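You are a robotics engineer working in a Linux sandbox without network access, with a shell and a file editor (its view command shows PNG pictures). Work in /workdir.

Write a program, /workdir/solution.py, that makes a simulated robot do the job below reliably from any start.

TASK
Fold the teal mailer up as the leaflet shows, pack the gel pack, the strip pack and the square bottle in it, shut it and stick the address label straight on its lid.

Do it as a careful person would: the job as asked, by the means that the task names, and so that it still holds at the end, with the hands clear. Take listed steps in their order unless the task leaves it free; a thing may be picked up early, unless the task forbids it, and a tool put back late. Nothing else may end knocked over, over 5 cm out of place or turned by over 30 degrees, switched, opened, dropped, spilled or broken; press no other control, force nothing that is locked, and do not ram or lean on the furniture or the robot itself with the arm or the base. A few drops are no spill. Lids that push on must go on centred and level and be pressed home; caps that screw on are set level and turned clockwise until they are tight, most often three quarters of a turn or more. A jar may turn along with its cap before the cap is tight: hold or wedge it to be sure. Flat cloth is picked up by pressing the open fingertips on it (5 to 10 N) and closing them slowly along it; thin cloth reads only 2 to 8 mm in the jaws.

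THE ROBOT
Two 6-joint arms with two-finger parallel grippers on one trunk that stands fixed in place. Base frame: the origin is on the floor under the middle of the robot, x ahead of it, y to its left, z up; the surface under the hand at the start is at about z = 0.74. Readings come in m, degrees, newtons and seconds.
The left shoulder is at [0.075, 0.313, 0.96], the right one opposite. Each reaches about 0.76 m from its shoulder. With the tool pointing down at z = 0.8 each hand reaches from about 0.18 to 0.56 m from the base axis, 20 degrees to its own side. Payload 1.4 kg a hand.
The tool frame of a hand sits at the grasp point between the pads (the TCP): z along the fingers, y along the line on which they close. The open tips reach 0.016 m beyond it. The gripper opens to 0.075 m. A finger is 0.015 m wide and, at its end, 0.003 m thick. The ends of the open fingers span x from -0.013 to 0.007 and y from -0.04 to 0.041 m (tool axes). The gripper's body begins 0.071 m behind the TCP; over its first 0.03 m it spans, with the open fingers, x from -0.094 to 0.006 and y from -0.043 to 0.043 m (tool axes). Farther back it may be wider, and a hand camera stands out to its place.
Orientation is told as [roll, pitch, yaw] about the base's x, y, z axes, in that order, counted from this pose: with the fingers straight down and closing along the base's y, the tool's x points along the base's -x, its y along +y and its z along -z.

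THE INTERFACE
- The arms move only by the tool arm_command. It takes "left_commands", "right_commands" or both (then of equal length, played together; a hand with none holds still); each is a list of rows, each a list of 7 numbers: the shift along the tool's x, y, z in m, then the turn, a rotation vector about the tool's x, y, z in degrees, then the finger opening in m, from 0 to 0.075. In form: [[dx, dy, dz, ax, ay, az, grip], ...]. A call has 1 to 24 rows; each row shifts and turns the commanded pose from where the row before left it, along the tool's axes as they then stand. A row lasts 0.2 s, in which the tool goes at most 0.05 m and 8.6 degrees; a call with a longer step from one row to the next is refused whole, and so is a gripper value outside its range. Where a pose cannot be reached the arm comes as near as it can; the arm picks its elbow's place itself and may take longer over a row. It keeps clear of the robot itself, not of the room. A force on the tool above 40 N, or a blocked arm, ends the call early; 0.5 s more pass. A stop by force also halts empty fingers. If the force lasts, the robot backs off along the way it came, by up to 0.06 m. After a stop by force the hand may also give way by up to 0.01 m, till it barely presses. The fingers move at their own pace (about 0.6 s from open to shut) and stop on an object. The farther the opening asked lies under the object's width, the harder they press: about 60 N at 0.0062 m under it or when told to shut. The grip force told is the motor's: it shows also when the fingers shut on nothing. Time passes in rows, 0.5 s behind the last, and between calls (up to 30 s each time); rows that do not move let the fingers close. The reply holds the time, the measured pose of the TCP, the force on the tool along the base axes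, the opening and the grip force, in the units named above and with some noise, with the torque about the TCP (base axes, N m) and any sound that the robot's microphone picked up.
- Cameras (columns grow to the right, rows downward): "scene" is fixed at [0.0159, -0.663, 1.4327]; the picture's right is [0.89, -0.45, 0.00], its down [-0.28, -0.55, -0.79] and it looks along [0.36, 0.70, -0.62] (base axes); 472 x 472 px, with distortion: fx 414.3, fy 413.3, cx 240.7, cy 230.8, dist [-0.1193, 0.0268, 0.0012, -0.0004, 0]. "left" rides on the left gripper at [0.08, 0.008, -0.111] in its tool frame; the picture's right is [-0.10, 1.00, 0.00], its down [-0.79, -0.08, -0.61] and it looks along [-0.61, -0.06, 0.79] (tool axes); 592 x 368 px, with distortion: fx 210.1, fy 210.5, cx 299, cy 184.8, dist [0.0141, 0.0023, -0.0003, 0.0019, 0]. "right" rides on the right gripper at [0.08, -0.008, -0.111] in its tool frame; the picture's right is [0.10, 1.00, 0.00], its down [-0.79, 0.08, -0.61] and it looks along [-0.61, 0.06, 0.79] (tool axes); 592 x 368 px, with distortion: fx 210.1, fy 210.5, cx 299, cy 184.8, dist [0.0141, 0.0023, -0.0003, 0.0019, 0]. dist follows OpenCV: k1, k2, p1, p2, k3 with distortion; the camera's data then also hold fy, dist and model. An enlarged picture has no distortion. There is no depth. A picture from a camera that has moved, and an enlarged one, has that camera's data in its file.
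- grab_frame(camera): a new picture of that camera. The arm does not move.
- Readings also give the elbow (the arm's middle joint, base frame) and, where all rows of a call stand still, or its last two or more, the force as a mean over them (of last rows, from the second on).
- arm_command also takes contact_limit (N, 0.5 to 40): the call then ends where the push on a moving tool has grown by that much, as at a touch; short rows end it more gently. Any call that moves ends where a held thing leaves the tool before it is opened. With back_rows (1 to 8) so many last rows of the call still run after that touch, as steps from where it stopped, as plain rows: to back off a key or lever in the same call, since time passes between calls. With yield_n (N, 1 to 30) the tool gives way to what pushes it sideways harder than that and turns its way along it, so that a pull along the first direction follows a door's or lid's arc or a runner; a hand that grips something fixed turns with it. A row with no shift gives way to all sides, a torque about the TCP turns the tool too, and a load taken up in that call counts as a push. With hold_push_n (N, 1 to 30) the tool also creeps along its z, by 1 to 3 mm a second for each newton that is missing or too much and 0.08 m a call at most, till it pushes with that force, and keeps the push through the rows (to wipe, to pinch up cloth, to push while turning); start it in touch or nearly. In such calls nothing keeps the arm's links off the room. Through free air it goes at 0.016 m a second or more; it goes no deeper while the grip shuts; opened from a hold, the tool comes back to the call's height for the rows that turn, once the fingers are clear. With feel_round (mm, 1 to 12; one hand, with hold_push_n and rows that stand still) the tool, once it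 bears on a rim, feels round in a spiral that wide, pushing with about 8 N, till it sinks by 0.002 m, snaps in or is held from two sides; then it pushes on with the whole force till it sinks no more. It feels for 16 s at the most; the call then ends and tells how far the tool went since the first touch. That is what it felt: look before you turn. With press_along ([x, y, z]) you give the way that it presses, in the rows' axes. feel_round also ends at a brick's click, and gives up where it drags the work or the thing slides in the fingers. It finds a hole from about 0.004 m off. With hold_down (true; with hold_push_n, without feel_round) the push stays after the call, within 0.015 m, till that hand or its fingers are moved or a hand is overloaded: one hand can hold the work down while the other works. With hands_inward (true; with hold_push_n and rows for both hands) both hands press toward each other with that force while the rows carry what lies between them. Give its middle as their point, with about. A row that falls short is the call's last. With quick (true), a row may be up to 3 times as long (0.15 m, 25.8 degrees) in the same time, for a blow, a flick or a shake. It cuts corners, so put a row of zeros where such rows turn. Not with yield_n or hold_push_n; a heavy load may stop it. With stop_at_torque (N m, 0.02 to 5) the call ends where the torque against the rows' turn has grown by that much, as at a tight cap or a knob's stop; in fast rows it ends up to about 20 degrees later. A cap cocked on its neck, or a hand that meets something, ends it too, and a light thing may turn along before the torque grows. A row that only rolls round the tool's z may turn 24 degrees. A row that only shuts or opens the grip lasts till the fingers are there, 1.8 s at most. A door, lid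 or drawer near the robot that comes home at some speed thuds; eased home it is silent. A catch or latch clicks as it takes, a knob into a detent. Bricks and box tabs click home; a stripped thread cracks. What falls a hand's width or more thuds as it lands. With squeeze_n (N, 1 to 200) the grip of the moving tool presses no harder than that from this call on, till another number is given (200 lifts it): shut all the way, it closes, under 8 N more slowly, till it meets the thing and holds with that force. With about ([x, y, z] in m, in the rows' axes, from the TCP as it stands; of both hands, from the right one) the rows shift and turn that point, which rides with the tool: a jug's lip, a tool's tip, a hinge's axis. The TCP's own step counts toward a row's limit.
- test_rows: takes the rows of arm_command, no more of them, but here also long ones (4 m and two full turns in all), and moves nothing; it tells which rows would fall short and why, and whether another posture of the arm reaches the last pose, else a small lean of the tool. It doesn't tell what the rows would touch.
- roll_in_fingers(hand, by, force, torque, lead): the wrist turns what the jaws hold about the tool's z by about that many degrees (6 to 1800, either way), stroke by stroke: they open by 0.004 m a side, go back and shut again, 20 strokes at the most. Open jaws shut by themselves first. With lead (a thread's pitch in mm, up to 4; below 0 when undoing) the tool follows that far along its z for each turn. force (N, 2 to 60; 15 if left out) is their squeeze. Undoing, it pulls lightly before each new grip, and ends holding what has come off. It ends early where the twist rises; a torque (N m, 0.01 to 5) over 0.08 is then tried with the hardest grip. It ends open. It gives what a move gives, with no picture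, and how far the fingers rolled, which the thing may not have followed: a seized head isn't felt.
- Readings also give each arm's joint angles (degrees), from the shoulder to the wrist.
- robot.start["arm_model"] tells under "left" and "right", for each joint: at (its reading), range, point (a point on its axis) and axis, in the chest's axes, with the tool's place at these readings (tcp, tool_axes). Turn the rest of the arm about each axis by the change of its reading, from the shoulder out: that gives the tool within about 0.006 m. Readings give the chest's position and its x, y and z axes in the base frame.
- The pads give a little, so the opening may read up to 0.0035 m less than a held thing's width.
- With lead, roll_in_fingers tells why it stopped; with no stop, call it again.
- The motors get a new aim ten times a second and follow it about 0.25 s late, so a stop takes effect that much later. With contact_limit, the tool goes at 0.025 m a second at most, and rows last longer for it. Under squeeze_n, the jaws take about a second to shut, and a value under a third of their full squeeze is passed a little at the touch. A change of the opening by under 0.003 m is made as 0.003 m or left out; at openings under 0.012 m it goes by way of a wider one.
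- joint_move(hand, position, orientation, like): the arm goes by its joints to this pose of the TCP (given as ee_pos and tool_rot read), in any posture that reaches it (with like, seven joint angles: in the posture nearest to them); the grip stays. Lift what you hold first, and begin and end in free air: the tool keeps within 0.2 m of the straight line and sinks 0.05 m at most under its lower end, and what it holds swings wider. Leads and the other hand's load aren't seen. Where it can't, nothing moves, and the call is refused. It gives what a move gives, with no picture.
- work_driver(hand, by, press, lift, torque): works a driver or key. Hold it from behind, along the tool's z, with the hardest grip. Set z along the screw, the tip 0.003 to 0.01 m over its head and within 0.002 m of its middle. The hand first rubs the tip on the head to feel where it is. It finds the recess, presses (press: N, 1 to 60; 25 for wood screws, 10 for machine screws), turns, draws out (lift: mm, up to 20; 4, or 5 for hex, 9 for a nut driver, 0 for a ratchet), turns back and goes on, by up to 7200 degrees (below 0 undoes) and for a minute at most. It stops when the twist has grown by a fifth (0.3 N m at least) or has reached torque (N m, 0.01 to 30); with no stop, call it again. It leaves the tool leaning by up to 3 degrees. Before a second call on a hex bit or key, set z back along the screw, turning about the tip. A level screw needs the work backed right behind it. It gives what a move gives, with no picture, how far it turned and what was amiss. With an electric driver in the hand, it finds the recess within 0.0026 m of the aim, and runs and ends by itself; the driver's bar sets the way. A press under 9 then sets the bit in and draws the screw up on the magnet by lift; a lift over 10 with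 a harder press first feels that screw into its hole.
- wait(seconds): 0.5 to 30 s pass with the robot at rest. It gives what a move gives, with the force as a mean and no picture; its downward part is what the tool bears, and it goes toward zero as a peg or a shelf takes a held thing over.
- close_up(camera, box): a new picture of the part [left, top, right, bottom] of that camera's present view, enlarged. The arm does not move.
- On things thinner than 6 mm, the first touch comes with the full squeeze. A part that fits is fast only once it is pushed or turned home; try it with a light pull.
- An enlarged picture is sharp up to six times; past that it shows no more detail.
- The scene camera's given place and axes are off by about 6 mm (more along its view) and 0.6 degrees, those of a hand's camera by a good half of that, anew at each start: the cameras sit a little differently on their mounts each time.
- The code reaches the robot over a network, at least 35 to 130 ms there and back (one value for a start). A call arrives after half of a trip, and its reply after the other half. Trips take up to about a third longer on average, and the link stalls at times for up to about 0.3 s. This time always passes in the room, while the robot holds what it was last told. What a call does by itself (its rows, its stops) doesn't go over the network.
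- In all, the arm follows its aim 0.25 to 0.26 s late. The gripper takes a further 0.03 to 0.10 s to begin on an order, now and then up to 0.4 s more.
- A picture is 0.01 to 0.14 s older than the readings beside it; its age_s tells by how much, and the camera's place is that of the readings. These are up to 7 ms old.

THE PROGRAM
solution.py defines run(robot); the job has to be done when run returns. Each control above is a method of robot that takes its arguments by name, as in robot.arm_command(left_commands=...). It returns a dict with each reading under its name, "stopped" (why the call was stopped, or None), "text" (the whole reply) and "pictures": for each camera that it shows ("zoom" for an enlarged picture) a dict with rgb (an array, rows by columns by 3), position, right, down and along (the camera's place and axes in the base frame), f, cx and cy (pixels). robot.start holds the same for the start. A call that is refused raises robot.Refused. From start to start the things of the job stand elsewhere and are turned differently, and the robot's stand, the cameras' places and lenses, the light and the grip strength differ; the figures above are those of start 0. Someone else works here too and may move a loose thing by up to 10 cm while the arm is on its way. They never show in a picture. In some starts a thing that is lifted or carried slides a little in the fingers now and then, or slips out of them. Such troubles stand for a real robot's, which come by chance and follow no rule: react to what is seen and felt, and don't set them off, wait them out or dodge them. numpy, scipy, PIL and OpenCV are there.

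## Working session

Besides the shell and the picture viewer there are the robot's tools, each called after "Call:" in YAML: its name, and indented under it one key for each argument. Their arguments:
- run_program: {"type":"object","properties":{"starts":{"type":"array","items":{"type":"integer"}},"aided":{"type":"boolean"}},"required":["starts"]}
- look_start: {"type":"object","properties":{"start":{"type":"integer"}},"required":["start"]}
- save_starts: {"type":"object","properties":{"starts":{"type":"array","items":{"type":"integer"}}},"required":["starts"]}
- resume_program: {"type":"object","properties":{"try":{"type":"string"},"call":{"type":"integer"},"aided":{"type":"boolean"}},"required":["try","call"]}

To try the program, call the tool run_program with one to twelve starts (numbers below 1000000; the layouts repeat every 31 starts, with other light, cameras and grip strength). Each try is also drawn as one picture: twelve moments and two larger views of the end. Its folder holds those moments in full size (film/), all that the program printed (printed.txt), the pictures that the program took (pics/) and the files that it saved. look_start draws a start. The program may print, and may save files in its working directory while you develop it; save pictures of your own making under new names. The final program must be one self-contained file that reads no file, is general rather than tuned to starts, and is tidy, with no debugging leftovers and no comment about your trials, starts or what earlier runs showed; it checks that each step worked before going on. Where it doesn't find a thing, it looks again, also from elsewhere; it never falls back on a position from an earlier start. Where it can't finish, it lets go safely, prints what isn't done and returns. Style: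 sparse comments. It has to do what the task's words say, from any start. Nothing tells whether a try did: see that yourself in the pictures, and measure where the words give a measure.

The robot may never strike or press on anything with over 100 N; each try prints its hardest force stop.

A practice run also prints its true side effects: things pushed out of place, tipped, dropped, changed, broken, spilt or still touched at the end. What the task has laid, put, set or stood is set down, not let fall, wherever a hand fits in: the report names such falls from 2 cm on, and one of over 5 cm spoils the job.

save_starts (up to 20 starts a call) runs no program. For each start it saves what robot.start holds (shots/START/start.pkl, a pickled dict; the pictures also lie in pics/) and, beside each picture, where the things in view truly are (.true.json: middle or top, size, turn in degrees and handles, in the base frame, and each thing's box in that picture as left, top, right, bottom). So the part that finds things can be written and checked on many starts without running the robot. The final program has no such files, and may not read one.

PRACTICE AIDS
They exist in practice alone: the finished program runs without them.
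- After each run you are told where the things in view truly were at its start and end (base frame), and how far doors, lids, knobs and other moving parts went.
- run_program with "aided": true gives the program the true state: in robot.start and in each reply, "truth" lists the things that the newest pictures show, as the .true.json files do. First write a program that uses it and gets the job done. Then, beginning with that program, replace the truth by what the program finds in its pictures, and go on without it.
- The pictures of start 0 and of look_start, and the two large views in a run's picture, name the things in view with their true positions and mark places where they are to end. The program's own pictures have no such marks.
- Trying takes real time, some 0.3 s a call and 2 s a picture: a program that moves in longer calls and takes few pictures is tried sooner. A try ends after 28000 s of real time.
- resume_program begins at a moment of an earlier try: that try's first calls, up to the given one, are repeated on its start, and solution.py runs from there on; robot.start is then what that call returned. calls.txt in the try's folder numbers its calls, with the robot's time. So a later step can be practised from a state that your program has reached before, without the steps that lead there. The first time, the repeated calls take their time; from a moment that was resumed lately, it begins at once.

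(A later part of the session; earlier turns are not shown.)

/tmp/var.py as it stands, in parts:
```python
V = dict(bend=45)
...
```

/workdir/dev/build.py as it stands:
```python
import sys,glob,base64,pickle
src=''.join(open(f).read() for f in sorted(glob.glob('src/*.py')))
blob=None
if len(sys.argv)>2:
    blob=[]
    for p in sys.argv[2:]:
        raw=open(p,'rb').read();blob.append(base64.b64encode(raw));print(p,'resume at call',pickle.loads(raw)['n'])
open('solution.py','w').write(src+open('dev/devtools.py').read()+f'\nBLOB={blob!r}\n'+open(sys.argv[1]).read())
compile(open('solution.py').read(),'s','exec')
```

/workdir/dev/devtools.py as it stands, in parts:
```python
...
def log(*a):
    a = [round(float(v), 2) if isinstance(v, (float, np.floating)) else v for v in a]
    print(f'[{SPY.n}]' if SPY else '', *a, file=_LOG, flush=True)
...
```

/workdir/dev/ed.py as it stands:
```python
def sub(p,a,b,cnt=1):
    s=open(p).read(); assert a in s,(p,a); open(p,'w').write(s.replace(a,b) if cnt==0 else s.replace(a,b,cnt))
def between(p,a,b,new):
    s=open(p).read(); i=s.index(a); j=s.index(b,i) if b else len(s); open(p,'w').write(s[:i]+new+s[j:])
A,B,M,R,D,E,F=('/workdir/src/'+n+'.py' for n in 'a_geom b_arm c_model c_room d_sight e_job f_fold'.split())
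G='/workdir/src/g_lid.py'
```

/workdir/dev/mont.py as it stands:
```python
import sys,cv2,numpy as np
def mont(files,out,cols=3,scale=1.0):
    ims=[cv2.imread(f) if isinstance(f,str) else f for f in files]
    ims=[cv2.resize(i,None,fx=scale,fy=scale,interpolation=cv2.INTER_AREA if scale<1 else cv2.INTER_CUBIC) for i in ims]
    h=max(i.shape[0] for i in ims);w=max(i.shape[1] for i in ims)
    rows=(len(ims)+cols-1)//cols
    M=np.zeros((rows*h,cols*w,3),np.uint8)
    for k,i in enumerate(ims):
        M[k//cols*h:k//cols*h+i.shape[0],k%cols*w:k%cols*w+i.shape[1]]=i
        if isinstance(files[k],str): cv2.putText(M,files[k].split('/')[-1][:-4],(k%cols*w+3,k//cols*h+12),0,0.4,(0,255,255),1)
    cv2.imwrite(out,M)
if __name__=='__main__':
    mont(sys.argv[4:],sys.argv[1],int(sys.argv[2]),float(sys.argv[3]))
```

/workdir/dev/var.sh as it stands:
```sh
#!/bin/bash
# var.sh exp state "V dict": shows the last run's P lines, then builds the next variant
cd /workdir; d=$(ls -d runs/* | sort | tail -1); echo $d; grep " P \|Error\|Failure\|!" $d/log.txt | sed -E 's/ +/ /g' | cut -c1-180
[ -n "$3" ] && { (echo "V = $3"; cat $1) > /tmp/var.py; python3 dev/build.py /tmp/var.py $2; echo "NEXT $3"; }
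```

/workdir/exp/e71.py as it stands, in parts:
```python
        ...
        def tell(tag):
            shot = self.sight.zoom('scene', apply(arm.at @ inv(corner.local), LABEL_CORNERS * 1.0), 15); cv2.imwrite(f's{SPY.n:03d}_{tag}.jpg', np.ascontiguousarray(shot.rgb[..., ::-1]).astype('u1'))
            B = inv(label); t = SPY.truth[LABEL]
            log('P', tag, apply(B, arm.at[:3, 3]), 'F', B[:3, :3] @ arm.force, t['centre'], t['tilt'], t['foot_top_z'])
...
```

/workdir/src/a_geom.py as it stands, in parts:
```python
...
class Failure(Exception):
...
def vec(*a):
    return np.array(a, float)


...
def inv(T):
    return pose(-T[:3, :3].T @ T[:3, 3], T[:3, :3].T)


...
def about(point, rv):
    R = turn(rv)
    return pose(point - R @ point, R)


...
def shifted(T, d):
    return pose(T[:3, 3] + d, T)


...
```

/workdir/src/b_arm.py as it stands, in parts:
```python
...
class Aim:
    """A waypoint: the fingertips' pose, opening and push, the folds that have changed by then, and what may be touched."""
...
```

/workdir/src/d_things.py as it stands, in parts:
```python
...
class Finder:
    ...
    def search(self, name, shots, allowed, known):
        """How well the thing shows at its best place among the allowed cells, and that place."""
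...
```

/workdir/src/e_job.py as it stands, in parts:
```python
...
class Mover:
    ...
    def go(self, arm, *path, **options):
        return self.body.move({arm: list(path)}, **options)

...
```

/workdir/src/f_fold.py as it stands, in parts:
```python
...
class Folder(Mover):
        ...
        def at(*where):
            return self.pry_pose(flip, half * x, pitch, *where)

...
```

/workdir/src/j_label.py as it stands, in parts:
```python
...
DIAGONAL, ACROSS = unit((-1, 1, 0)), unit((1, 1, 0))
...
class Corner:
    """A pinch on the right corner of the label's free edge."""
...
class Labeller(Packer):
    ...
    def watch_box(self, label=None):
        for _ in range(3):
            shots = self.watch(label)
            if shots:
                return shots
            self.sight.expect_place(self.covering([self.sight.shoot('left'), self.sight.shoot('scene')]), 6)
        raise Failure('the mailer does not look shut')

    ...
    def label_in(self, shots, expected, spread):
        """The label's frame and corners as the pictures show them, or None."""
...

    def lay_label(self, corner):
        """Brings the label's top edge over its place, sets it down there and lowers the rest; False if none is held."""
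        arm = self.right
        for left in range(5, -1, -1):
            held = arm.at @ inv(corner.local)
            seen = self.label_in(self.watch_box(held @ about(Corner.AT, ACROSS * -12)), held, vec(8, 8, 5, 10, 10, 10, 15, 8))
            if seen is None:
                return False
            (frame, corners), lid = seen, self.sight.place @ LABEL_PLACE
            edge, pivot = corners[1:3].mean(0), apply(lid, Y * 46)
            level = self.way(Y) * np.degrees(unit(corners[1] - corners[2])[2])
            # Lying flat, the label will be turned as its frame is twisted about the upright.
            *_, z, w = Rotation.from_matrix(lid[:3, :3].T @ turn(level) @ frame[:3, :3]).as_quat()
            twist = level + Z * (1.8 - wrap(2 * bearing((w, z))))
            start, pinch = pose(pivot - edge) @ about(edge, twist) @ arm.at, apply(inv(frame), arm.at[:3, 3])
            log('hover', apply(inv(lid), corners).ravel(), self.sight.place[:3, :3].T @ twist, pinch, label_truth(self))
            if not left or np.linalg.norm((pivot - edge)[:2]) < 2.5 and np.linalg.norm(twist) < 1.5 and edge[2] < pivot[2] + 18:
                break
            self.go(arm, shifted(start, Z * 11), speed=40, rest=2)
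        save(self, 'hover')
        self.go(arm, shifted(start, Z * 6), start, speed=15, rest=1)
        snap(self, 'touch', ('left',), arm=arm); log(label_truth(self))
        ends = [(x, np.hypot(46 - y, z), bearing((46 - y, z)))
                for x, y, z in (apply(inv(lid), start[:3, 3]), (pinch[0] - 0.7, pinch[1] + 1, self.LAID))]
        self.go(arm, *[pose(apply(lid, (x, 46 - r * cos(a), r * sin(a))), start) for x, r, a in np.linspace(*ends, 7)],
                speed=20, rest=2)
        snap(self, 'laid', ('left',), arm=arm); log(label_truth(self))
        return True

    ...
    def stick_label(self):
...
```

Call:
resume_program:
  try: "120_start55"
  call: 543
  aided: true

```text
start 55: the program ran to its end; ended at 893 s after 30 calls; force stops 0; side effects: wj label is still touched; picture: runs/128_start55/film.png
truly, at the start (base frame, m): teal mailer middle [0.427, 0.038, 0.741], turned -126.0 degrees; gel pack middle [0.556, 0.283, 0.748], turned 134.0 degrees; teal mailer inside top [0.43, 0.036, 0.743], turned -126.0 degrees; strip pack middle [0.37, 0.262, 0.748], turned -16.0 degrees; square bottle middle [0.329, 0.394, 0.755], turned 168.0 degrees; address label middle [0.37, -0.389, 0.815], turned -109.0 degrees; teal mailer right front ear middle [0.291, -0.011, 0.741], turned to -0.0 degrees (shut 90.0, open 0.0); teal mailer right wall top middle [0.334, -0.092, 0.741], turned to 0.0 degrees (shut 90.0, open 0.0); teal mailer right outer wall middle [0.353, -0.066, 0.741], turned to -0.0 degrees (shut 90.0, open 0.0); teal mailer right inner wall middle [0.315, -0.118, 0.741], turned to 0.0 degrees (shut 90.0, open 0.0); manifold lid middle [0.343, 0.724, 0.765], turned -90.0 degrees; teal mailer front wall middle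 [0.36, 0.086, 0.741], turned to 0.0 degrees (shut 90.0, open 0.0); teal mailer right back ear middle [0.424, -0.106, 0.741], turned to 0.0 degrees (shut 90.0, open 0.0); teal mailer back wall middle [0.494, -0.01, 0.741], turned to -0.0 degrees (shut 90.0, open 0.0); stopcock holder middle [0.45, 0.74, 0.748], turned -90.0 degrees; teal mailer right lid wing middle [0.498, -0.146, 0.741], turned to 0.0 degrees (shut 90.0, open 0.0)
truly, at the end (base frame, m): address label middle [0.395, -0.396, 0.944], turned -105.0 degrees; label feeder middle [0.406, -0.402, 0.777], turned -108.0 degrees; teal mailer left wall top middle [0.386, 0.096, 0.799], turned to 92.6 degrees (shut 90.0, open 0.0); teal mailer left outer wall middle [0.386, 0.099, 0.771], turned to 89.5 degrees (shut 90.0, open 0.0); teal mailer left inner wall middle [0.387, 0.092, 0.771], turned to 86.6 degrees (shut 90.0, open 0.0); teal mailer left lid wing middle [0.39, 0.083, 0.777], turned to 103.3 degrees (shut 90.0, open 0.0); teal mailer lid middle [0.407, 0.003, 0.797], turned to 91.5 degrees (shut 90.0, open 0.0); teal mailer front wall middle [0.353, -0.009, 0.77], turned to 89.6 degrees (shut 90.0, open 0.0); teal mailer tuck flap middle [0.356, -0.008, 0.77], turned to 88.0 degrees (shut 90.0, open 0.0); teal mailer right wall top middle [0.427, -0.091, 0.799], turned to 90.5 degrees (shut 90.0, open 0.0); teal mailer right outer wall middle [0.427, -0.094, 0.771], turned to 89.5 degrees (shut 90.0, open 0.0); teal mailer back wall middle [0.459, 0.014, 0.771], turned to 90.9 degrees (shut 90.0, open 0.0); teal mailer right inner wall middle [0.426, -0.087, 0.771], turned to 88.8 degrees (shut 90.0, open 0.0)
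truly, parts that move: teal mailer right front ear turns from 90 (shut) to 0 (open) degrees: -0 at the start, -0 to 89.5 on the way, 89.5 at the end; teal mailer right wall top turns from 90 (shut) to 0 (open) degrees: 0 at the start, 0 to 90.5 on the way, 90.5 at the end; teal mailer right outer wall turns from 90 (shut) to 0 (open) degrees: -0 at the start, -0 to 89.5 on the way, 89.5 at the end; teal mailer right inner wall turns from 90 (shut) to 0 (open) degrees: 0 at the start, 0 to 88.8 on the way, 88.8 at the end; teal mailer front wall turns from 90 (shut) to 0 (open) degrees: 0 at the start, 0 to 89.6 on the way, 89.6 at the end; teal mailer right back ear turns from 90 (shut) to 0 (open) degrees: 0 at the start, 0 to 0 on the way, 0 at the end; teal mailer back wall turns from 90 (shut) to 0 (open) degrees: -0 at the start, -0 to 91.3 on the way, 90.9 at the end; teal mailer right lid wing turns from 90 (shut) to 0 (open) degrees: 0 at the start, 0 to 103.2 on the way, 103.2 at the end
EXC
```

```bash
cd /workdir; dev/var.sh exp/e71.py runs/120_start55/state_make_sure_shut.pkl "dict(twist=0)"
```

```text
runs/128_start55
[16] P reached [ 32.8 -29.6 2.3] F [ 0.5 1.3 -0.7] [0.37, -0.389, 0.815] 0 [0.814, 0.816]
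[18] P shut [ 35.3 -29.9 10.7] F [ 4.2 7.4 -6.3] [0.373, -0.39, 0.824] 0 [0.814, 0.834]
[20] P p0 [ 35. -25.4 16.7] F [ 2.1 2.3 -1.2] [0.377, -0.39, 0.828] 0 [0.814, 0.843]
[22] P p1 [ 35.7 -16.5 30. ] F [-1.3 -1. 1.5] [0.386, -0.404, 0.836] 7 [0.816, 0.856]
[26] P p4 [34.5 -5.9 48.4] F [-1. -1.3 0.8] [0.395, -0.396, 0.861] 3 [0.848, 0.875]
[30] P p7 [ 33.6 -3.3 130.3] F [-0.9 -0.9 1.4] [0.395, -0.396, 0.944] 15 [0.93, 0.958]
 raise Failure('end')
<run_path>.Failure: end
runs/120_start55/state_make_sure_shut.pkl resume at call 543
NEXT dict(twist=0)
```

Call:
resume_program:
  try: "120_start55"
  call: 543
  aided: true

```text
start 55: the program ran to its end; ended at 913 s after 40 calls; force stops 0; side effects: wj label is still touched; picture: runs/129_start55/film.png
truly, at the start (base frame, m): teal mailer middle [0.427, 0.038, 0.741], turned -126.0 degrees; gel pack middle [0.556, 0.283, 0.748], turned 134.0 degrees; teal mailer inside top [0.43, 0.036, 0.743], turned -126.0 degrees; strip pack middle [0.37, 0.262, 0.748], turned -16.0 degrees; square bottle middle [0.329, 0.394, 0.755], turned 168.0 degrees; address label middle [0.37, -0.389, 0.815], turned -109.0 degrees; teal mailer right front ear middle [0.291, -0.011, 0.741], turned to -0.0 degrees (shut 90.0, open 0.0); teal mailer right wall top middle [0.334, -0.092, 0.741], turned to 0.0 degrees (shut 90.0, open 0.0); teal mailer right outer wall middle [0.353, -0.066, 0.741], turned to -0.0 degrees (shut 90.0, open 0.0); teal mailer right inner wall middle [0.315, -0.118, 0.741], turned to 0.0 degrees (shut 90.0, open 0.0); manifold lid middle [0.343, 0.724, 0.765], turned -90.0 degrees; teal mailer front wall middle [0.36, 0.086, 0.741], turned to 0.0 degrees (shut 90.0, open 0.0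); teal mailer right back ear middle [0.424, -0.106, 0.741], turned to 0.0 degrees (shut 90.0, open 0.0); teal mailer back wall middle [0.494, -0.01, 0.741], turned to -0.0 degrees (shut 90.0, open 0.0); stopcock holder middle [0.45, 0.74, 0.748], turned -90.0 degrees; teal mailer right lid wing middle [0.498, -0.146, 0.741], turned to 0.0 degrees (shut 90.0, open 0.0)
truly, at the end (base frame, m): address label middle [0.397, -0.403, 0.932], turned -113.0 degrees; label feeder middle [0.403, -0.399, 0.777], turned -110.0 degrees; teal mailer left wall top middle [0.395, 0.096, 0.799], turned to 92.6 degrees (shut 90.0, open 0.0); teal mailer left outer wall middle [0.394, 0.099, 0.771], turned to 89.5 degrees (shut 90.0, open 0.0); teal mailer left inner wall middle [0.397, 0.092, 0.771], turned to 86.6 degrees (shut 90.0, open 0.0); teal mailer left lid wing middle [0.401, 0.084, 0.777], turned to 103.3 degrees (shut 90.0, open 0.0); teal mailer lid middle [0.432, 0.008, 0.797], turned to 91.5 degrees (shut 90.0, open 0.0); teal mailer front wall middle [0.381, -0.013, 0.77], turned to 89.6 degrees (shut 90.0, open 0.0); teal mailer tuck flap middle [0.384, -0.012, 0.77], turned to 88.0 degrees (shut 90.0, open 0.0); teal mailer back wall middle [0.481, 0.028, 0.771], turned to 90.8 degrees (shut 90.0, open 0.0); teal mailer right wall top middle [0.468, -0.08, 0.799], turned to 90.5 degrees (shut 90.0, open 0.0); teal mailer right outer wall middle [0.469, -0.084, 0.771], turned to 89.5 degrees (shut 90.0, open 0.0); teal mailer right inner wall middle [0.466, -0.077, 0.771], turned to 88.8 degrees (shut 90.0, open 0.0)
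truly, parts that move: teal mailer right front ear turns from 90 (shut) to 0 (open) degrees: -0 at the start, -0 to 89.5 on the way, 89.5 at the end; teal mailer right wall top turns from 90 (shut) to 0 (open) degrees: 0 at the start, 0 to 90.5 on the way, 90.5 at the end; teal mailer right outer wall turns from 90 (shut) to 0 (open) degrees: -0 at the start, -0 to 89.5 on the way, 89.5 at the end; teal mailer right inner wall turns from 90 (shut) to 0 (open) degrees: 0 at the start, 0 to 88.8 on the way, 88.8 at the end; teal mailer front wall turns from 90 (shut) to 0 (open) degrees: 0 at the start, 0 to 89.6 on the way, 89.6 at the end; teal mailer right back ear turns from 90 (shut) to 0 (open) degrees: 0 at the start, 0 to 0 on the way, 0 at the end; teal mailer back wall turns from 90 (shut) to 0 (open) degrees: -0 at the start, -0 to 91.3 on the way, 90.8 at the end; teal mailer right lid wing turns from 90 (shut) to 0 (open) degrees: 0 at the start, 0 to 103.2 on the way, 103.2 at the end
EXC
```

```bash
cd /workdir; dev/var.sh exp/e71.py runs/120_start55/state_make_sure_shut.pkl "dict(bend=45)"
```

```text
runs/129_start55
[26] P reached [ 31.7 -30.3 2.5] F [ 2. 4.3 -1.8] [0.37, -0.389, 0.815] 0 [0.814, 0.816]
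[28] P shut [ 34. -30.7 11.4] F [ 5.4 10.8 -6.3] [0.373, -0.39, 0.824] 0 [0.814, 0.834]
[30] P p0 [ 34.4 -26. 15.6] F [ 1.6 2.8 -0.4] [0.376, -0.39, 0.828] 0 [0.814, 0.841]
[32] P p1 [ 34.6 -25.6 15.9] F [0.5 1.2 2.8] [0.377, -0.39, 0.828] 0 [0.814, 0.841]
[36] P p4 [31. -4.5 51.7] F [ 0.2 -0.5 1.4] [0.393, -0.397, 0.847] 33 [0.815, 0.878]
[40] P p7 [ 32.4 -2.1 130.4] F [-0.5 -0.7 1.2] [0.397, -0.403, 0.932] 19 [0.909, 0.955]
 raise Failure('end')
<run_path>.Failure: end
runs/120_start55/state_make_sure_shut.pkl resume at call 543
NEXT dict(bend=45)
```

```bash
cd /workdir && rm -f pics/m.png; python3 dev/mont.py pics/m.png 6 0.62 runs/128_start55/s*.jpg runs/129_start55/s*.jpg; for r in runs/120_start*; do echo -n "${r:9}: "; grep -E "plan labelling" $r/log.txt | tail -1 | cut -d']' -f2 | tr -d '\n'; grep -E "\] reached" $r/log.txt | head -1 | sed -E 's/.*\| //; s/ +/ /g' | tr -d '\n'; grep -E "\] label 0" $r/log.txt | head -1 | sed -E 's/ +/ /g'; done
```

```text
start48:  plan labelling [-1.  5. 32.r at [346.3 36. 76.3] goal [345.2 38. 78. ] F [ 0.9 1.1 -1.3] w 28.2[578] label 0 0.8 [-0.1 3.1 0.8 -7.3 -0.7 2.6 16.4 2. ]
start50: start52: start53: start55:  plan labelling [ -1. -22.  38.r at [ 364.2 -224.2 77.9] goal [ 364.9 -226.3 78. ] F [ 4.3 2.1 -1.8] w 28.3[578] label 0 0.42 [-0.6 -4.6 -0.5 3.9 -1.1 4.5 3.8 -4.5]
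start57:  plan labelling [ 1.  5. 32.r at [ 523.8 -142.8 77.7] goal [ 525.1 -143.3 78. ] F [ 0.8 1.4 -0.7] w 27.7[570] label 0 0.93 [ 1.6 0.7 1.4 -8.9 -0.3 0.8 16.5 2.8]
start59:  plan labelling [ 1.  5. 32.r at [484.4 -69.4 78.3] goal [485.6 -69.9 78. ] F [ 0. 0.9 -0.9] w 28.0[664] label 0 0.96 [ 1.7 0.5 2.5 -9.1 -1.3 6.4 14.3 2.5]
start61:  plan labelling [-1.  5. 32.r at [320.6 54.7 77.9] goal [320.8 54.6 78. ] F [-0.2 3.5 -3.1] w 28.3[586] label 0 0.79 [ 5.2 2.6 3.9 -6.7 1.3 0.4 20.7 2.9]
start64:  plan labelling [-1.  5. 32.r at [407.5 -11.9 77.7] goal [407.3 -12.1 78. ] F [ 1.3 2.5 -2. ] w 28.3[621] label 0 0.8 [ 2.6 3.9 1.8 -5.3 1.2 -0.2 23.3 3.3]
start65:  plan labelling [-1.  5. 32.r at [325.2 145.2 77.5] goal [326.4 144.8 78. ] F [ 0.5 4.4 -3.7] w 27.4[590] label 0 0.81 [ 2.7 2. 2.7 -6.6 0.2 0.2 18.9 2.9]
start66:  plan labelling [ 1.  6. 35.r at [ 383.2 -144.6 77.3] goal [ 384.2 -144.6 78. ] F [-0.5 1.5 -1.7] w 27.5[587] label 0 0.87 [ 0.3 1. 2.5 -6.9 0. 3.5 18. 2.5]
start69:  plan labelling [ 1.  5. 32.r at [429.7 -74.7 80.1] goal [429. -74.4 78. ] F [ 0.3 2.8 -1.1] w 28.1[590] label 0 0.91 [-2.2 2.6 1.9 -7.1 0.2 7.4 19.7 3.3]
```

View /workdir/pics/m.png

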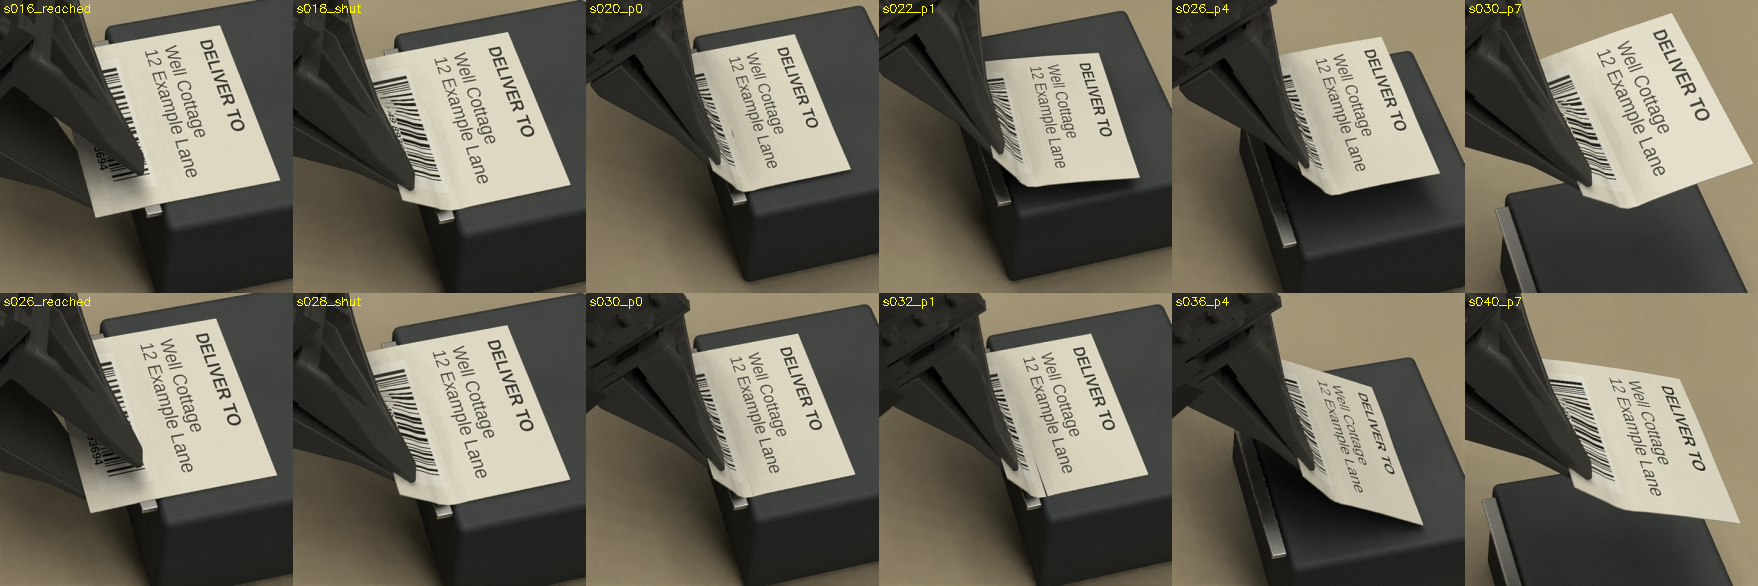

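Call:
resume_program:
  try: "120_start55"
  call: 543
  aided: true

```text
start 55: the program ran to its end; ended at 911 s after 40 calls; force stops 0; side effects: wj label is still touched; picture: runs/130_start55/film.png
truly, at the start (base frame, m): teal mailer middle [0.427, 0.038, 0.741], turned -126.0 degrees; gel pack middle [0.556, 0.283, 0.748], turned 134.0 degrees; teal mailer inside top [0.43, 0.036, 0.743], turned -126.0 degrees; strip pack middle [0.37, 0.262, 0.748], turned -16.0 degrees; square bottle middle [0.329, 0.394, 0.755], turned 168.0 degrees; address label middle [0.37, -0.389, 0.815], turned -109.0 degrees; teal mailer right front ear middle [0.291, -0.011, 0.741], turned to -0.0 degrees (shut 90.0, open 0.0); teal mailer right wall top middle [0.334, -0.092, 0.741], turned to 0.0 degrees (shut 90.0, open 0.0); teal mailer right outer wall middle [0.353, -0.066, 0.741], turned to -0.0 degrees (shut 90.0, open 0.0); teal mailer right inner wall middle [0.315, -0.118, 0.741], turned to 0.0 degrees (shut 90.0, open 0.0); manifold lid middle [0.343, 0.724, 0.765], turned -90.0 degrees; teal mailer front wall middle [0.36, 0.086, 0.741], turned to 0.0 degrees (shut 90.0, open 0.0); teal mailer right back ear middle [0.424, -0.106, 0.741], turned to 0.0 degrees (shut 90.0, open 0.0); teal mailer back wall middle [0.494, -0.01, 0.741], turned to -0.0 degrees (shut 90.0, open 0.0); stopcock holder middle [0.45, 0.74, 0.748], turned -90.0 degrees; teal mailer right lid wing middle [0.498, -0.146, 0.741], turned to 0.0 degrees (shut 90.0, open 0.0)
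truly, at the end (base frame, m): address label middle [0.392, -0.396, 0.946], turned -106.0 degrees; label feeder middle [0.405, -0.401, 0.777], turned -109.0 degrees; teal mailer left wall top middle [0.395, 0.097, 0.799], turned to 92.6 degrees (shut 90.0, open 0.0); teal mailer left outer wall middle [0.393, 0.1, 0.771], turned to 89.5 degrees (shut 90.0, open 0.0); teal mailer left inner wall middle [0.396, 0.093, 0.771], turned to 86.6 degrees (shut 90.0, open 0.0); teal mailer left lid wing middle [0.401, 0.085, 0.777], turned to 103.3 degrees (shut 90.0, open 0.0); teal mailer lid middle [0.432, 0.009, 0.797], turned to 91.5 degrees (shut 90.0, open 0.0); teal mailer front wall middle [0.382, -0.012, 0.77], turned to 89.6 degrees (shut 90.0, open 0.0); teal mailer tuck flap middle [0.385, -0.011, 0.77], turned to 88.0 degrees (shut 90.0, open 0.0); teal mailer back wall middle [0.481, 0.03, 0.771], turned to 90.9 degrees (shut 90.0, open 0.0); teal mailer right wall top middle [0.469, -0.079, 0.799], turned to 90.5 degrees (shut 90.0, open 0.0); teal mailer right outer wall middle [0.47, -0.082, 0.771], turned to 89.5 degrees (shut 90.0, open 0.0); teal mailer right inner wall middle [0.467, -0.075, 0.771], turned to 88.8 degrees (shut 90.0, open 0.0)
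truly, parts that move: teal mailer right front ear turns from 90 (shut) to 0 (open) degrees: -0 at the start, -0 to 89.5 on the way, 89.5 at the end; teal mailer right wall top turns from 90 (shut) to 0 (open) degrees: 0 at the start, 0 to 90.5 on the way, 90.5 at the end; teal mailer right outer wall turns from 90 (shut) to 0 (open) degrees: -0 at the start, -0 to 89.5 on the way, 89.5 at the end; teal mailer right inner wall turns from 90 (shut) to 0 (open) degrees: 0 at the start, 0 to 88.8 on the way, 88.8 at the end; teal mailer front wall turns from 90 (shut) to 0 (open) degrees: 0 at the start, 0 to 89.6 on the way, 89.6 at the end; teal mailer right back ear turns from 90 (shut) to 0 (open) degrees: 0 at the start, 0 to 0 on the way, 0 at the end; teal mailer back wall turns from 90 (shut) to 0 (open) degrees: -0 at the start, -0 to 91.3 on the way, 90.9 at the end; teal mailer right lid wing turns from 90 (shut) to 0 (open) degrees: 0 at the start, 0 to 103.2 on the way, 103.2 at the end
EXC
```

```bash
cd /workdir && python3 - <<'E'
s=open('exp/e71.py').read()
s=s.replace("        raise Failure('end')\n","""        if V.get('drop'):
            self.go(arm, Aim(arm.goal, 5), rest=3); tell('open5')
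            self.go(arm, Aim(arm.goal, 14), rest=3); tell('open14')
        raise Failure('end')
""")
open('exp/e71.py','w').write(s)
E
dev/var.sh exp/e71.py runs/120_start55/state_make_sure_shut.pkl "dict(drop=1)"
```

```text
runs/130_start55
[26] P reached [ 32.3 -30.6 3.6] F [ 1.7 4.2 -1.5] [0.37, -0.389, 0.815] 0 [0.814, 0.816]
[28] P shut [ 33.7 -27.5 9. ] F [ 1.6 4. -2.4] [0.373, -0.389, 0.824] 0 [0.814, 0.834]
[30] P p0 [ 32.4 -26.8 12.3] F [-0.7 -1.4 4.1] [0.375, -0.392, 0.827] 9 [0.812, 0.843]
[32] P p1 [ 34.5 -20.6 28.4] F [ 0.3 -0. 0.2] [0.382, -0.4, 0.835] 20 [0.814, 0.856]
[36] P p4 [34.5 -8. 49.1] F [-0.4 -0.5 -0.2] [0.39, -0.396, 0.861] 16 [0.845, 0.876]
[40] P p7 [ 32.9 -2.8 131.2] F [-0.3 -0.6 0.5] [0.392, -0.396, 0.946] 21 [0.929, 0.963]
 raise Failure('end')
<run_path>.Failure: end
runs/120_start55/state_make_sure_shut.pkl resume at call 543
NEXT dict(drop=1)
```

Call:
resume_program:
  try: "120_start55"
  call: 543
  aided: true

```text
start 55: the program ran to its end; ended at 915 s after 44 calls; force stops 0; side effects: wj label is still touched; picture: runs/131_start55/film.png
truly, at the start (base frame, m): teal mailer middle [0.427, 0.038, 0.741], turned -126.0 degrees; gel pack middle [0.556, 0.283, 0.748], turned 134.0 degrees; teal mailer inside top [0.43, 0.036, 0.743], turned -126.0 degrees; strip pack middle [0.37, 0.262, 0.748], turned -16.0 degrees; square bottle middle [0.329, 0.394, 0.755], turned 168.0 degrees; address label middle [0.37, -0.389, 0.815], turned -109.0 degrees; teal mailer right front ear middle [0.291, -0.011, 0.741], turned to -0.0 degrees (shut 90.0, open 0.0); teal mailer right wall top middle [0.334, -0.092, 0.741], turned to 0.0 degrees (shut 90.0, open 0.0); teal mailer right outer wall middle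 [0.353, -0.066, 0.741], turned to -0.0 degrees (shut 90.0, open 0.0); teal mailer right inner wall middle [0.315, -0.118, 0.741], turned to 0.0 degrees (shut 90.0, open 0.0); manifold lid middle [0.343, 0.724, 0.765], turned -90.0 degrees; teal mailer front wall middle [0.36, 0.086, 0.741], turned to 0.0 degrees (shut 90.0, open 0.0); teal mailer right back ear middle [0.424, -0.106, 0.741], turned to 0.0 degrees (shut 90.0, open 0.0); teal mailer back wall middle [0.494, -0.01, 0.741], turned to -0.0 degrees (shut 90.0, open 0.0); stopcock holder middle [0.45, 0.74, 0.748], turned -90.0 degrees; teal mailer right lid wing middle [0.498, -0.146, 0.741], turned to 0.0 degrees (shut 90.0, open 0.0)
truly, at the end (base frame, m): address label middle [0.383, -0.392, 0.915], turned -106.0 degrees; label feeder middle [0.406, -0.402, 0.777], turned -108.0 degrees; teal mailer left wall top middle [0.393, 0.096, 0.799], turned to 92.6 degrees (shut 90.0, open 0.0); teal mailer left outer wall middle [0.392, 0.099, 0.771], turned to 89.5 degrees (shut 90.0, open 0.0); teal mailer left inner wall middle [0.395, 0.093, 0.771], turned to 86.6 degrees (shut 90.0, open 0.0); teal mailer left lid wing middle [0.399, 0.084, 0.777], turned to 103.3 degrees (shut 90.0, open 0.0); teal mailer lid middle [0.426, 0.007, 0.797], turned to 91.5 degrees (shut 90.0, open 0.0); teal mailer front wall middle [0.374, -0.011, 0.77], turned to 89.5 degrees (shut 90.0, open 0.0); teal mailer tuck flap middle [0.377, -0.01, 0.769], turned to 88.0 degrees (shut 90.0, open 0.0); teal mailer right wall top middle [0.457, -0.083, 0.799], turned to 90.5 degrees (shut 90.0, open 0.0); teal mailer back wall middle [0.475, 0.024, 0.771], turned to 90.9 degrees (shut 90.0, open 0.0); teal mailer right outer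 wall middle [0.458, -0.086, 0.771], turned to 89.5 degrees (shut 90.0, open 0.0); teal mailer right inner wall middle [0.455, -0.08, 0.771], turned to 88.8 degrees (shut 90.0, open 0.0)
truly, parts that move: teal mailer right front ear turns from 90 (shut) to 0 (open) degrees: -0 at the start, -0 to 89.5 on the way, 89.5 at the end; teal mailer right wall top turns from 90 (shut) to 0 (open) degrees: 0 at the start, 0 to 90.5 on the way, 90.5 at the end; teal mailer right outer wall turns from 90 (shut) to 0 (open) degrees: -0 at the start, -0 to 89.5 on the way, 89.5 at the end; teal mailer right inner wall turns from 90 (shut) to 0 (open) degrees: 0 at the start, 0 to 88.8 on the way, 88.8 at the end; teal mailer front wall turns from 90 (shut) to 0 (open) degrees: 0 at the start, 0 to 89.5 on the way, 89.5 at the end; teal mailer right back ear turns from 90 (shut) to 0 (open) degrees: 0 at the start, 0 to 0 on the way, 0 at the end; teal mailer back wall turns from 90 (shut) to 0 (open) degrees: -0 at the start, -0 to 91.3 on the way, 90.9 at the end; teal mailer right lid wing turns from 90 (shut) to 0 (open) degrees: 0 at the start, 0 to 103.2 on the way, 103.2 at the end
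EXC
```

```bash
cd /workdir && dev/var.sh exp/e71.py runs/120_start55/state_make_sure_shut.pkl; rm -f pics/m.png; python3 dev/mont.py pics/m.png 6 0.62 runs/130_start55/s*.jpg $(ls runs/131_start55/s*.jpg | tail -6)
```

```text
runs/131_start55
[26] P reached [ 32.4 -31.2 3.4] F [ 2.1 4. -2.1] [0.37, -0.389, 0.815] 0 [0.814, 0.816]
[28] P shut [ 35. -31.5 12. ] F [ 5.9 11.2 -7.5] [0.373, -0.39, 0.824] 0 [0.814, 0.835]
[30] P p0 [ 35.4 -26.9 17.9] F [ 2.6 3.9 -1.6] [0.38, -0.392, 0.828] 3 [0.814, 0.843]
[32] P p1 [ 35.9 -17.6 30.1] F [-1. -1. 1.4] [0.388, -0.403, 0.835] 9 [0.815, 0.856]
[36] P p4 [34.3 -5.9 51.1] F [-0.3 -0.6 -0.3] [0.397, -0.396, 0.863] 4 [0.849, 0.877]
[40] P p7 [ 32.3 -2.3 131.3] F [-0.2 -0.2 0.9] [0.397, -0.395, 0.943] 18 [0.928, 0.958]
[42] P open5 [ 32.8 -1.8 132.1] F [0.1 0. 0.2] [0.387, -0.393, 0.923] 51 [0.884, 0.961]
[44] P open14 [ 33.1 -3.4 128.5] F [ 0.8 1.2 -0.9] [0.383, -0.392, 0.915] 53 [0.876, 0.954]
 raise Failure('end')
<run_path>.Failure: end
```

View /workdir/pics/m.png

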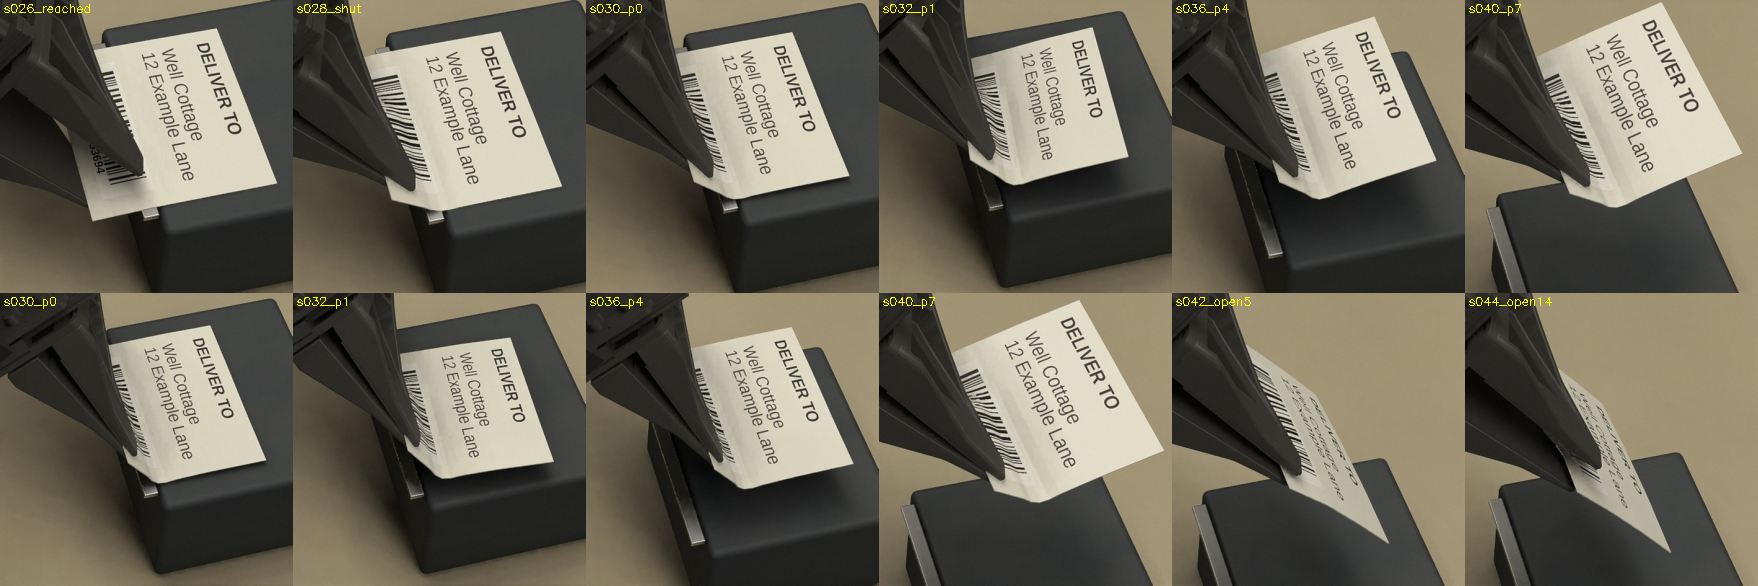

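```bash
cd /workdir && python3 - <<'E'
import glob,re,numpy as np
for r in sorted(glob.glob('runs/1[0-2]*_start*')):
    try: L=[l for l in open(r+'/log.txt') if '] hover' in l]
    except: continue
    if L:
        c=np.array(re.search(r'hover \[(.*?)\]',L[0])[1].split(),float).reshape(4,3); print(r[5:], (75-c[1:3,2]).round(), len(L), end=' | ')
E
python3 - <<'E'
exec(open('/workdir/dev/ed.py').read())
J='/workdir/src/j_label.py'
between(J, "    def lay_label(self, corner):", "            (frame, corners), lid = seen", '''    def held_label(self, corner):
        held = self.right.at @ inv(corner.local)
        return self.label_in(self.watch_box(held @ about(Corner.AT, ACROSS * -12)), held, vec(8, 8, 5, 10, 10, 10, 15, 8))

    def lay_label(self, corner):
        """Brings the label's top edge over its place, sets it down there and lowers the rest; False if none is held."""
        arm, seen = self.right, self.held_label(corner)
        for _ in range(2):
            # The pinch can hold a fold in the label. It springs out as the fingers ease, while the glue keeps it on them.
            if seen is None or seen[1][1:3, 2].mean() > arm.at[2, 3] - 38:
                self.go(arm, Aim(arm.goal, 5), rest=3)
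                self.go(arm, Aim(arm.goal, 0), rest=3)
                seen = self.held_label(corner)
        if seen is None:
            return False
        for left in range(5, -1, -1):
''')
sub(J, '''            self.go(arm, shifted(start, Z * 11), speed=40, rest=2)
''', '''            self.go(arm, shifted(start, Z * 11), speed=40, rest=2)
            seen = self.held_label(corner)
            if seen is None:
                break
''')
E
cat > exp/e72.py <<'E'
def experiment(job):
    job.stick_label()
E
echo; python3 dev/build.py exp/e72.py runs/120_start55/state_make_sure_shut.pkl
```

```text
120_start48 [52. 52.] 2 | 120_start57 [53. 54.] 2 | 120_start59 [53. 49.] 2 | 120_start61 [51. 52.] 5 | 120_start64 [52. 55.] 3 | 120_start65 [52. 54.] 3 | 120_start66 [52. 51.] 2 | 120_start69 [51. 47.] 2 | 
runs/120_start55/state_make_sure_shut.pkl resume at call 543
```

Call:
resume_program:
  try: "120_start55"
  call: 543
  aided: true

```text
start 55: the program ran to its end; ended at 961 s after 59 calls; force stops 0; side effects: none; picture: runs/132_start55/film.png
truly, at the start (base frame, m): teal mailer middle [0.427, 0.038, 0.741], turned -126.0 degrees; gel pack middle [0.556, 0.283, 0.748], turned 134.0 degrees; teal mailer inside top [0.43, 0.036, 0.743], turned -126.0 degrees; strip pack middle [0.37, 0.262, 0.748], turned -16.0 degrees; square bottle middle [0.329, 0.394, 0.755], turned 168.0 degrees; address label middle [0.37, -0.389, 0.815], turned -109.0 degrees; teal mailer right front ear middle [0.291, -0.011, 0.741], turned to -0.0 degrees (shut 90.0, open 0.0); teal mailer right wall top middle [0.334, -0.092, 0.741], turned to 0.0 degrees (shut 90.0, open 0.0); teal mailer right outer wall middle [0.353, -0.066, 0.741], turned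 to -0.0 degrees (shut 90.0, open 0.0); teal mailer right inner wall middle [0.315, -0.118, 0.741], turned to 0.0 degrees (shut 90.0, open 0.0); manifold lid middle [0.343, 0.724, 0.765], turned -90.0 degrees; teal mailer front wall middle [0.36, 0.086, 0.741], turned to 0.0 degrees (shut 90.0, open 0.0); teal mailer right back ear middle [0.424, -0.106, 0.741], turned to 0.0 degrees (shut 90.0, open 0.0); teal mailer back wall middle [0.494, -0.01, 0.741], turned to -0.0 degrees (shut 90.0, open 0.0); stopcock holder middle [0.45, 0.74, 0.748], turned -90.0 degrees; teal mailer right lid wing middle [0.498, -0.146, 0.741], turned to 0.0 degrees (shut 90.0, open 0.0)
truly, at the end (base frame, m): teal mailer middle [0.43, 0.008, 0.741], turned -68.0 degrees; address label middle [0.444, -0.01, 0.799], turned -62.0 degrees; teal mailer lid middle [0.431, 0.008, 0.797], turned to 91.4 degrees (shut 90.0, open 0.0); teal mailer back wall middle [0.48, 0.028, 0.771], turned to 91.2 degrees (shut 90.0, open 0.0); teal mailer tuck flap middle [0.383, -0.011, 0.769], turned to 88.2 degrees (shut 90.0, open 0.0); teal mailer front wall middle [0.38, -0.012, 0.77], turned to 89.2 degrees (shut 90.0, open 0.0); teal mailer right wall top middle [0.466, -0.08, 0.799], turned to 90.5 degrees (shut 90.0, open 0.0); teal mailer right lid wing middle [0.462, -0.068, 0.777], turned to 103.2 degrees (shut 90.0, open 0.0); teal mailer left lid wing middle [0.4, 0.084, 0.777], turned to 103.2 degrees (shut 90.0, open 0.0); teal mailer left wall top middle [0.395, 0.096, 0.799], turned to 92.6 degrees (shut 90.0, open 0.0); teal mailer right inner wall middle [0.464, -0.077, 0.771], turned to 88.8 degrees (shut 90.0, open 0.0); teal mailer right outer wall middle [0.467, -0.083, 0.771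], turned to 89.5 degrees (shut 90.0, open 0.0); teal mailer left inner wall middle [0.396, 0.093, 0.771], turned to 86.7 degrees (shut 90.0, open 0.0); teal mailer left outer wall middle [0.393, 0.099, 0.771], turned to 89.5 degrees (shut 90.0, open 0.0); teal mailer left front ear middle [0.366, 0.085, 0.769], turned to 89.5 degrees (shut 90.0, open 0.0); mailer leaflet middle [0.815, 0.0, 0.873], turned -86.0 degrees
truly, parts that move: teal mailer right front ear turns from 90 (shut) to 0 (open) degrees: -0 at the start, -0 to 89.5 on the way, 89.5 at the end; teal mailer right wall top turns from 90 (shut) to 0 (open) degrees: 0 at the start, 0 to 90.5 on the way, 90.5 at the end; teal mailer right outer wall turns from 90 (shut) to 0 (open) degrees: -0 at the start, -0 to 89.5 on the way, 89.5 at the end; teal mailer right inner wall turns from 90 (shut) to 0 (open) degrees: 0 at the start, 0 to 88.8 on the way, 88.8 at the end; teal mailer front wall turns from 90 (shut) to 0 (open) degrees: 0 at the start, 0 to 89.6 on the way, 89.2 at the end; teal mailer right back ear turns from 90 (shut) to 0 (open) degrees: 0 at the start, 0 to 0 on the way, 0 at the end; teal mailer back wall turns from 90 (shut) to 0 (open) degrees: -0 at the start, -0 to 91.3 on the way, 91.2 at the end; teal mailer right lid wing turns from 90 (shut) to 0 (open) degrees: 0 at the start, 0 to 103.2 on the way, 103.2 at the end
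EXC
```

```bash
cd /workdir; d=$(ls -d runs/* | sort | tail -1); grep -vE "plan viewing|\] box" $d/log.txt | sed -E 's/ +/ /g' | cut -c1-230 | tail -32
```

```text
[42] label 0 0.75 [ 0.1 0.8 5. -10.1 2.7 5.6 17.7 5.5]
[42] hover [ 47.4 -35.1 82.2 34.8 31.9 19.7 -56.8 24.4 28.8 -44.4 -43.9 89.6] [-0. -5.7 -1.2] [ 33.2 -32. -4.9] TRUE label [0.431, -0.009, 0.847] -61.0 t47 [0.814, 0.88] lid [0.431, 0.008, 0.797] None 91.5 box [0.431, 0.008, 0.741
[47] label 0 0.86 [ 0.5 -3.2 4.9 -9.7 4.6 5.9 19.5 2.3]
[47] hover [ 52.4 -21.1 76.1 46.9 47.9 15.2 -45.6 41.3 14.5 -39.8 -24.6 79.5] [0. 0.4 0.3] [ 32.6 -27.3 -5.1] TRUE label [0.453, -0.008, 0.837] -62.0 t45 [0.807, 0.867] lid [0.431, 0.008, 0.797] None 91.5 box [0.431, 0.008, 0.741]
[47] SAVED hover
[49] touch [0.431, 0.008, 0.741] -68.0 t0 tR=90 lid=92 oR=90 flap=88 front=90 tL=93 back=91 wL=103 oL=90 iL=87 feL=90 | r at [ 58.3 -6.7 105.6] goal [ 57.6 -7.6 105.6] F [ 0.1 1.3 -0.3] w 0.3
[49] TRUE label [0.457, -0.007, 0.824] -62.0 t46 [0.796, 0.852] lid [0.431, 0.008, 0.797] None 91.5 box [0.431, 0.008, 0.741] -68.0
[51] laid [0.431, 0.008, 0.741] -68.0 t0 tR=90 lid=92 iR=89 flap=88 front=90 oR=90 tL=93 back=91 wL=103 oL=90 iL=87 feL=90 | r at [ 52.3 -25.8 71.6] goal [ 51.9 -26.3 67.5] F [-0.4 -1.6 -0.1] w 0.3
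[51] TRUE label [0.446, -0.009, 0.809] -63.0 t4 [0.8, 0.818] lid [0.431, 0.008, 0.797] None 91.5 box [0.431, 0.008, 0.741] -68.0
[51] plan pinning [ 22. 8. -17.] [ 8. 101. 204. 50. 50. 12.] 0.14 
[55] open [0.431, 0.008, 0.741] -68.0 t0 lid=91 tR=90 back=91 iR=89 flap=88 front=89 oR=90 wL=103 tL=93 iL=87 oL=90 feL=90 | r at [ 50.5 -23.1 75.9] goal [ 51.9 -26.3 71.5] F [-0.3 -1.9 -0.8] w 11.9
[57] out [0.431, 0.008, 0.741] -68.0 t0 lid=91 back=91 front=89 flap=88 tR=90 iR=89 oR=90 wL=103 tL=93 iL=87 oL=90 feL=90 | r at [ 38.2 -56.8 82.8] goal [ 36.7 -54.2 86.2] F [-0.4 -1.3 0.6] w 12.3
[57] TRUE label [0.444, -0.01, 0.801] -63.0 t3 [0.797, 0.805] lid [0.431, 0.008, 0.797] None 91.4 box [0.431, 0.008, 0.741] -68.0
[59] plan stroking [27. 78. 28. 3.] [-14. 89. 108. 50. 50. 20.] 10.9 1r.reach[21. 82. 14. 84. 27. -0.]=-14
[59] Traceback (most recent call last):
 File "solution.py", line 2721, in run
 experiment(restore(BLOB) if BLOB else Job(SPY))
 ~~~~~~~~~~^^^^^^^^^^^^^^^^^^^^^^^^^^^^^^^^^^^^^
 File "solution.py", line 2796, in experiment
 job.stick_label()
 ~~~~~~~~~~~~~~~^^
 File "solution.py", line 2603, in stick_label
 self.smooth_label()
 ~~~~~~~~~~~~~~~~~^^
 File "solution.py", line 2580, in smooth_label
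 lean, *stance = self.plan(stroking, (15, 70, 28, 0), (12, 40, 12, 40))
 ~~~~~~~~~^^^^^^^^^^^^^^^^^^^^^^^^^^^^^^^^^^^^^^^^^^^^^
 File "solution.py", line 1082, in plan
 raise NoRoom('the hands have no room')
<run_path>.NoRoom: the hands have no room

[59] real 201.66 cpu 12.49
```

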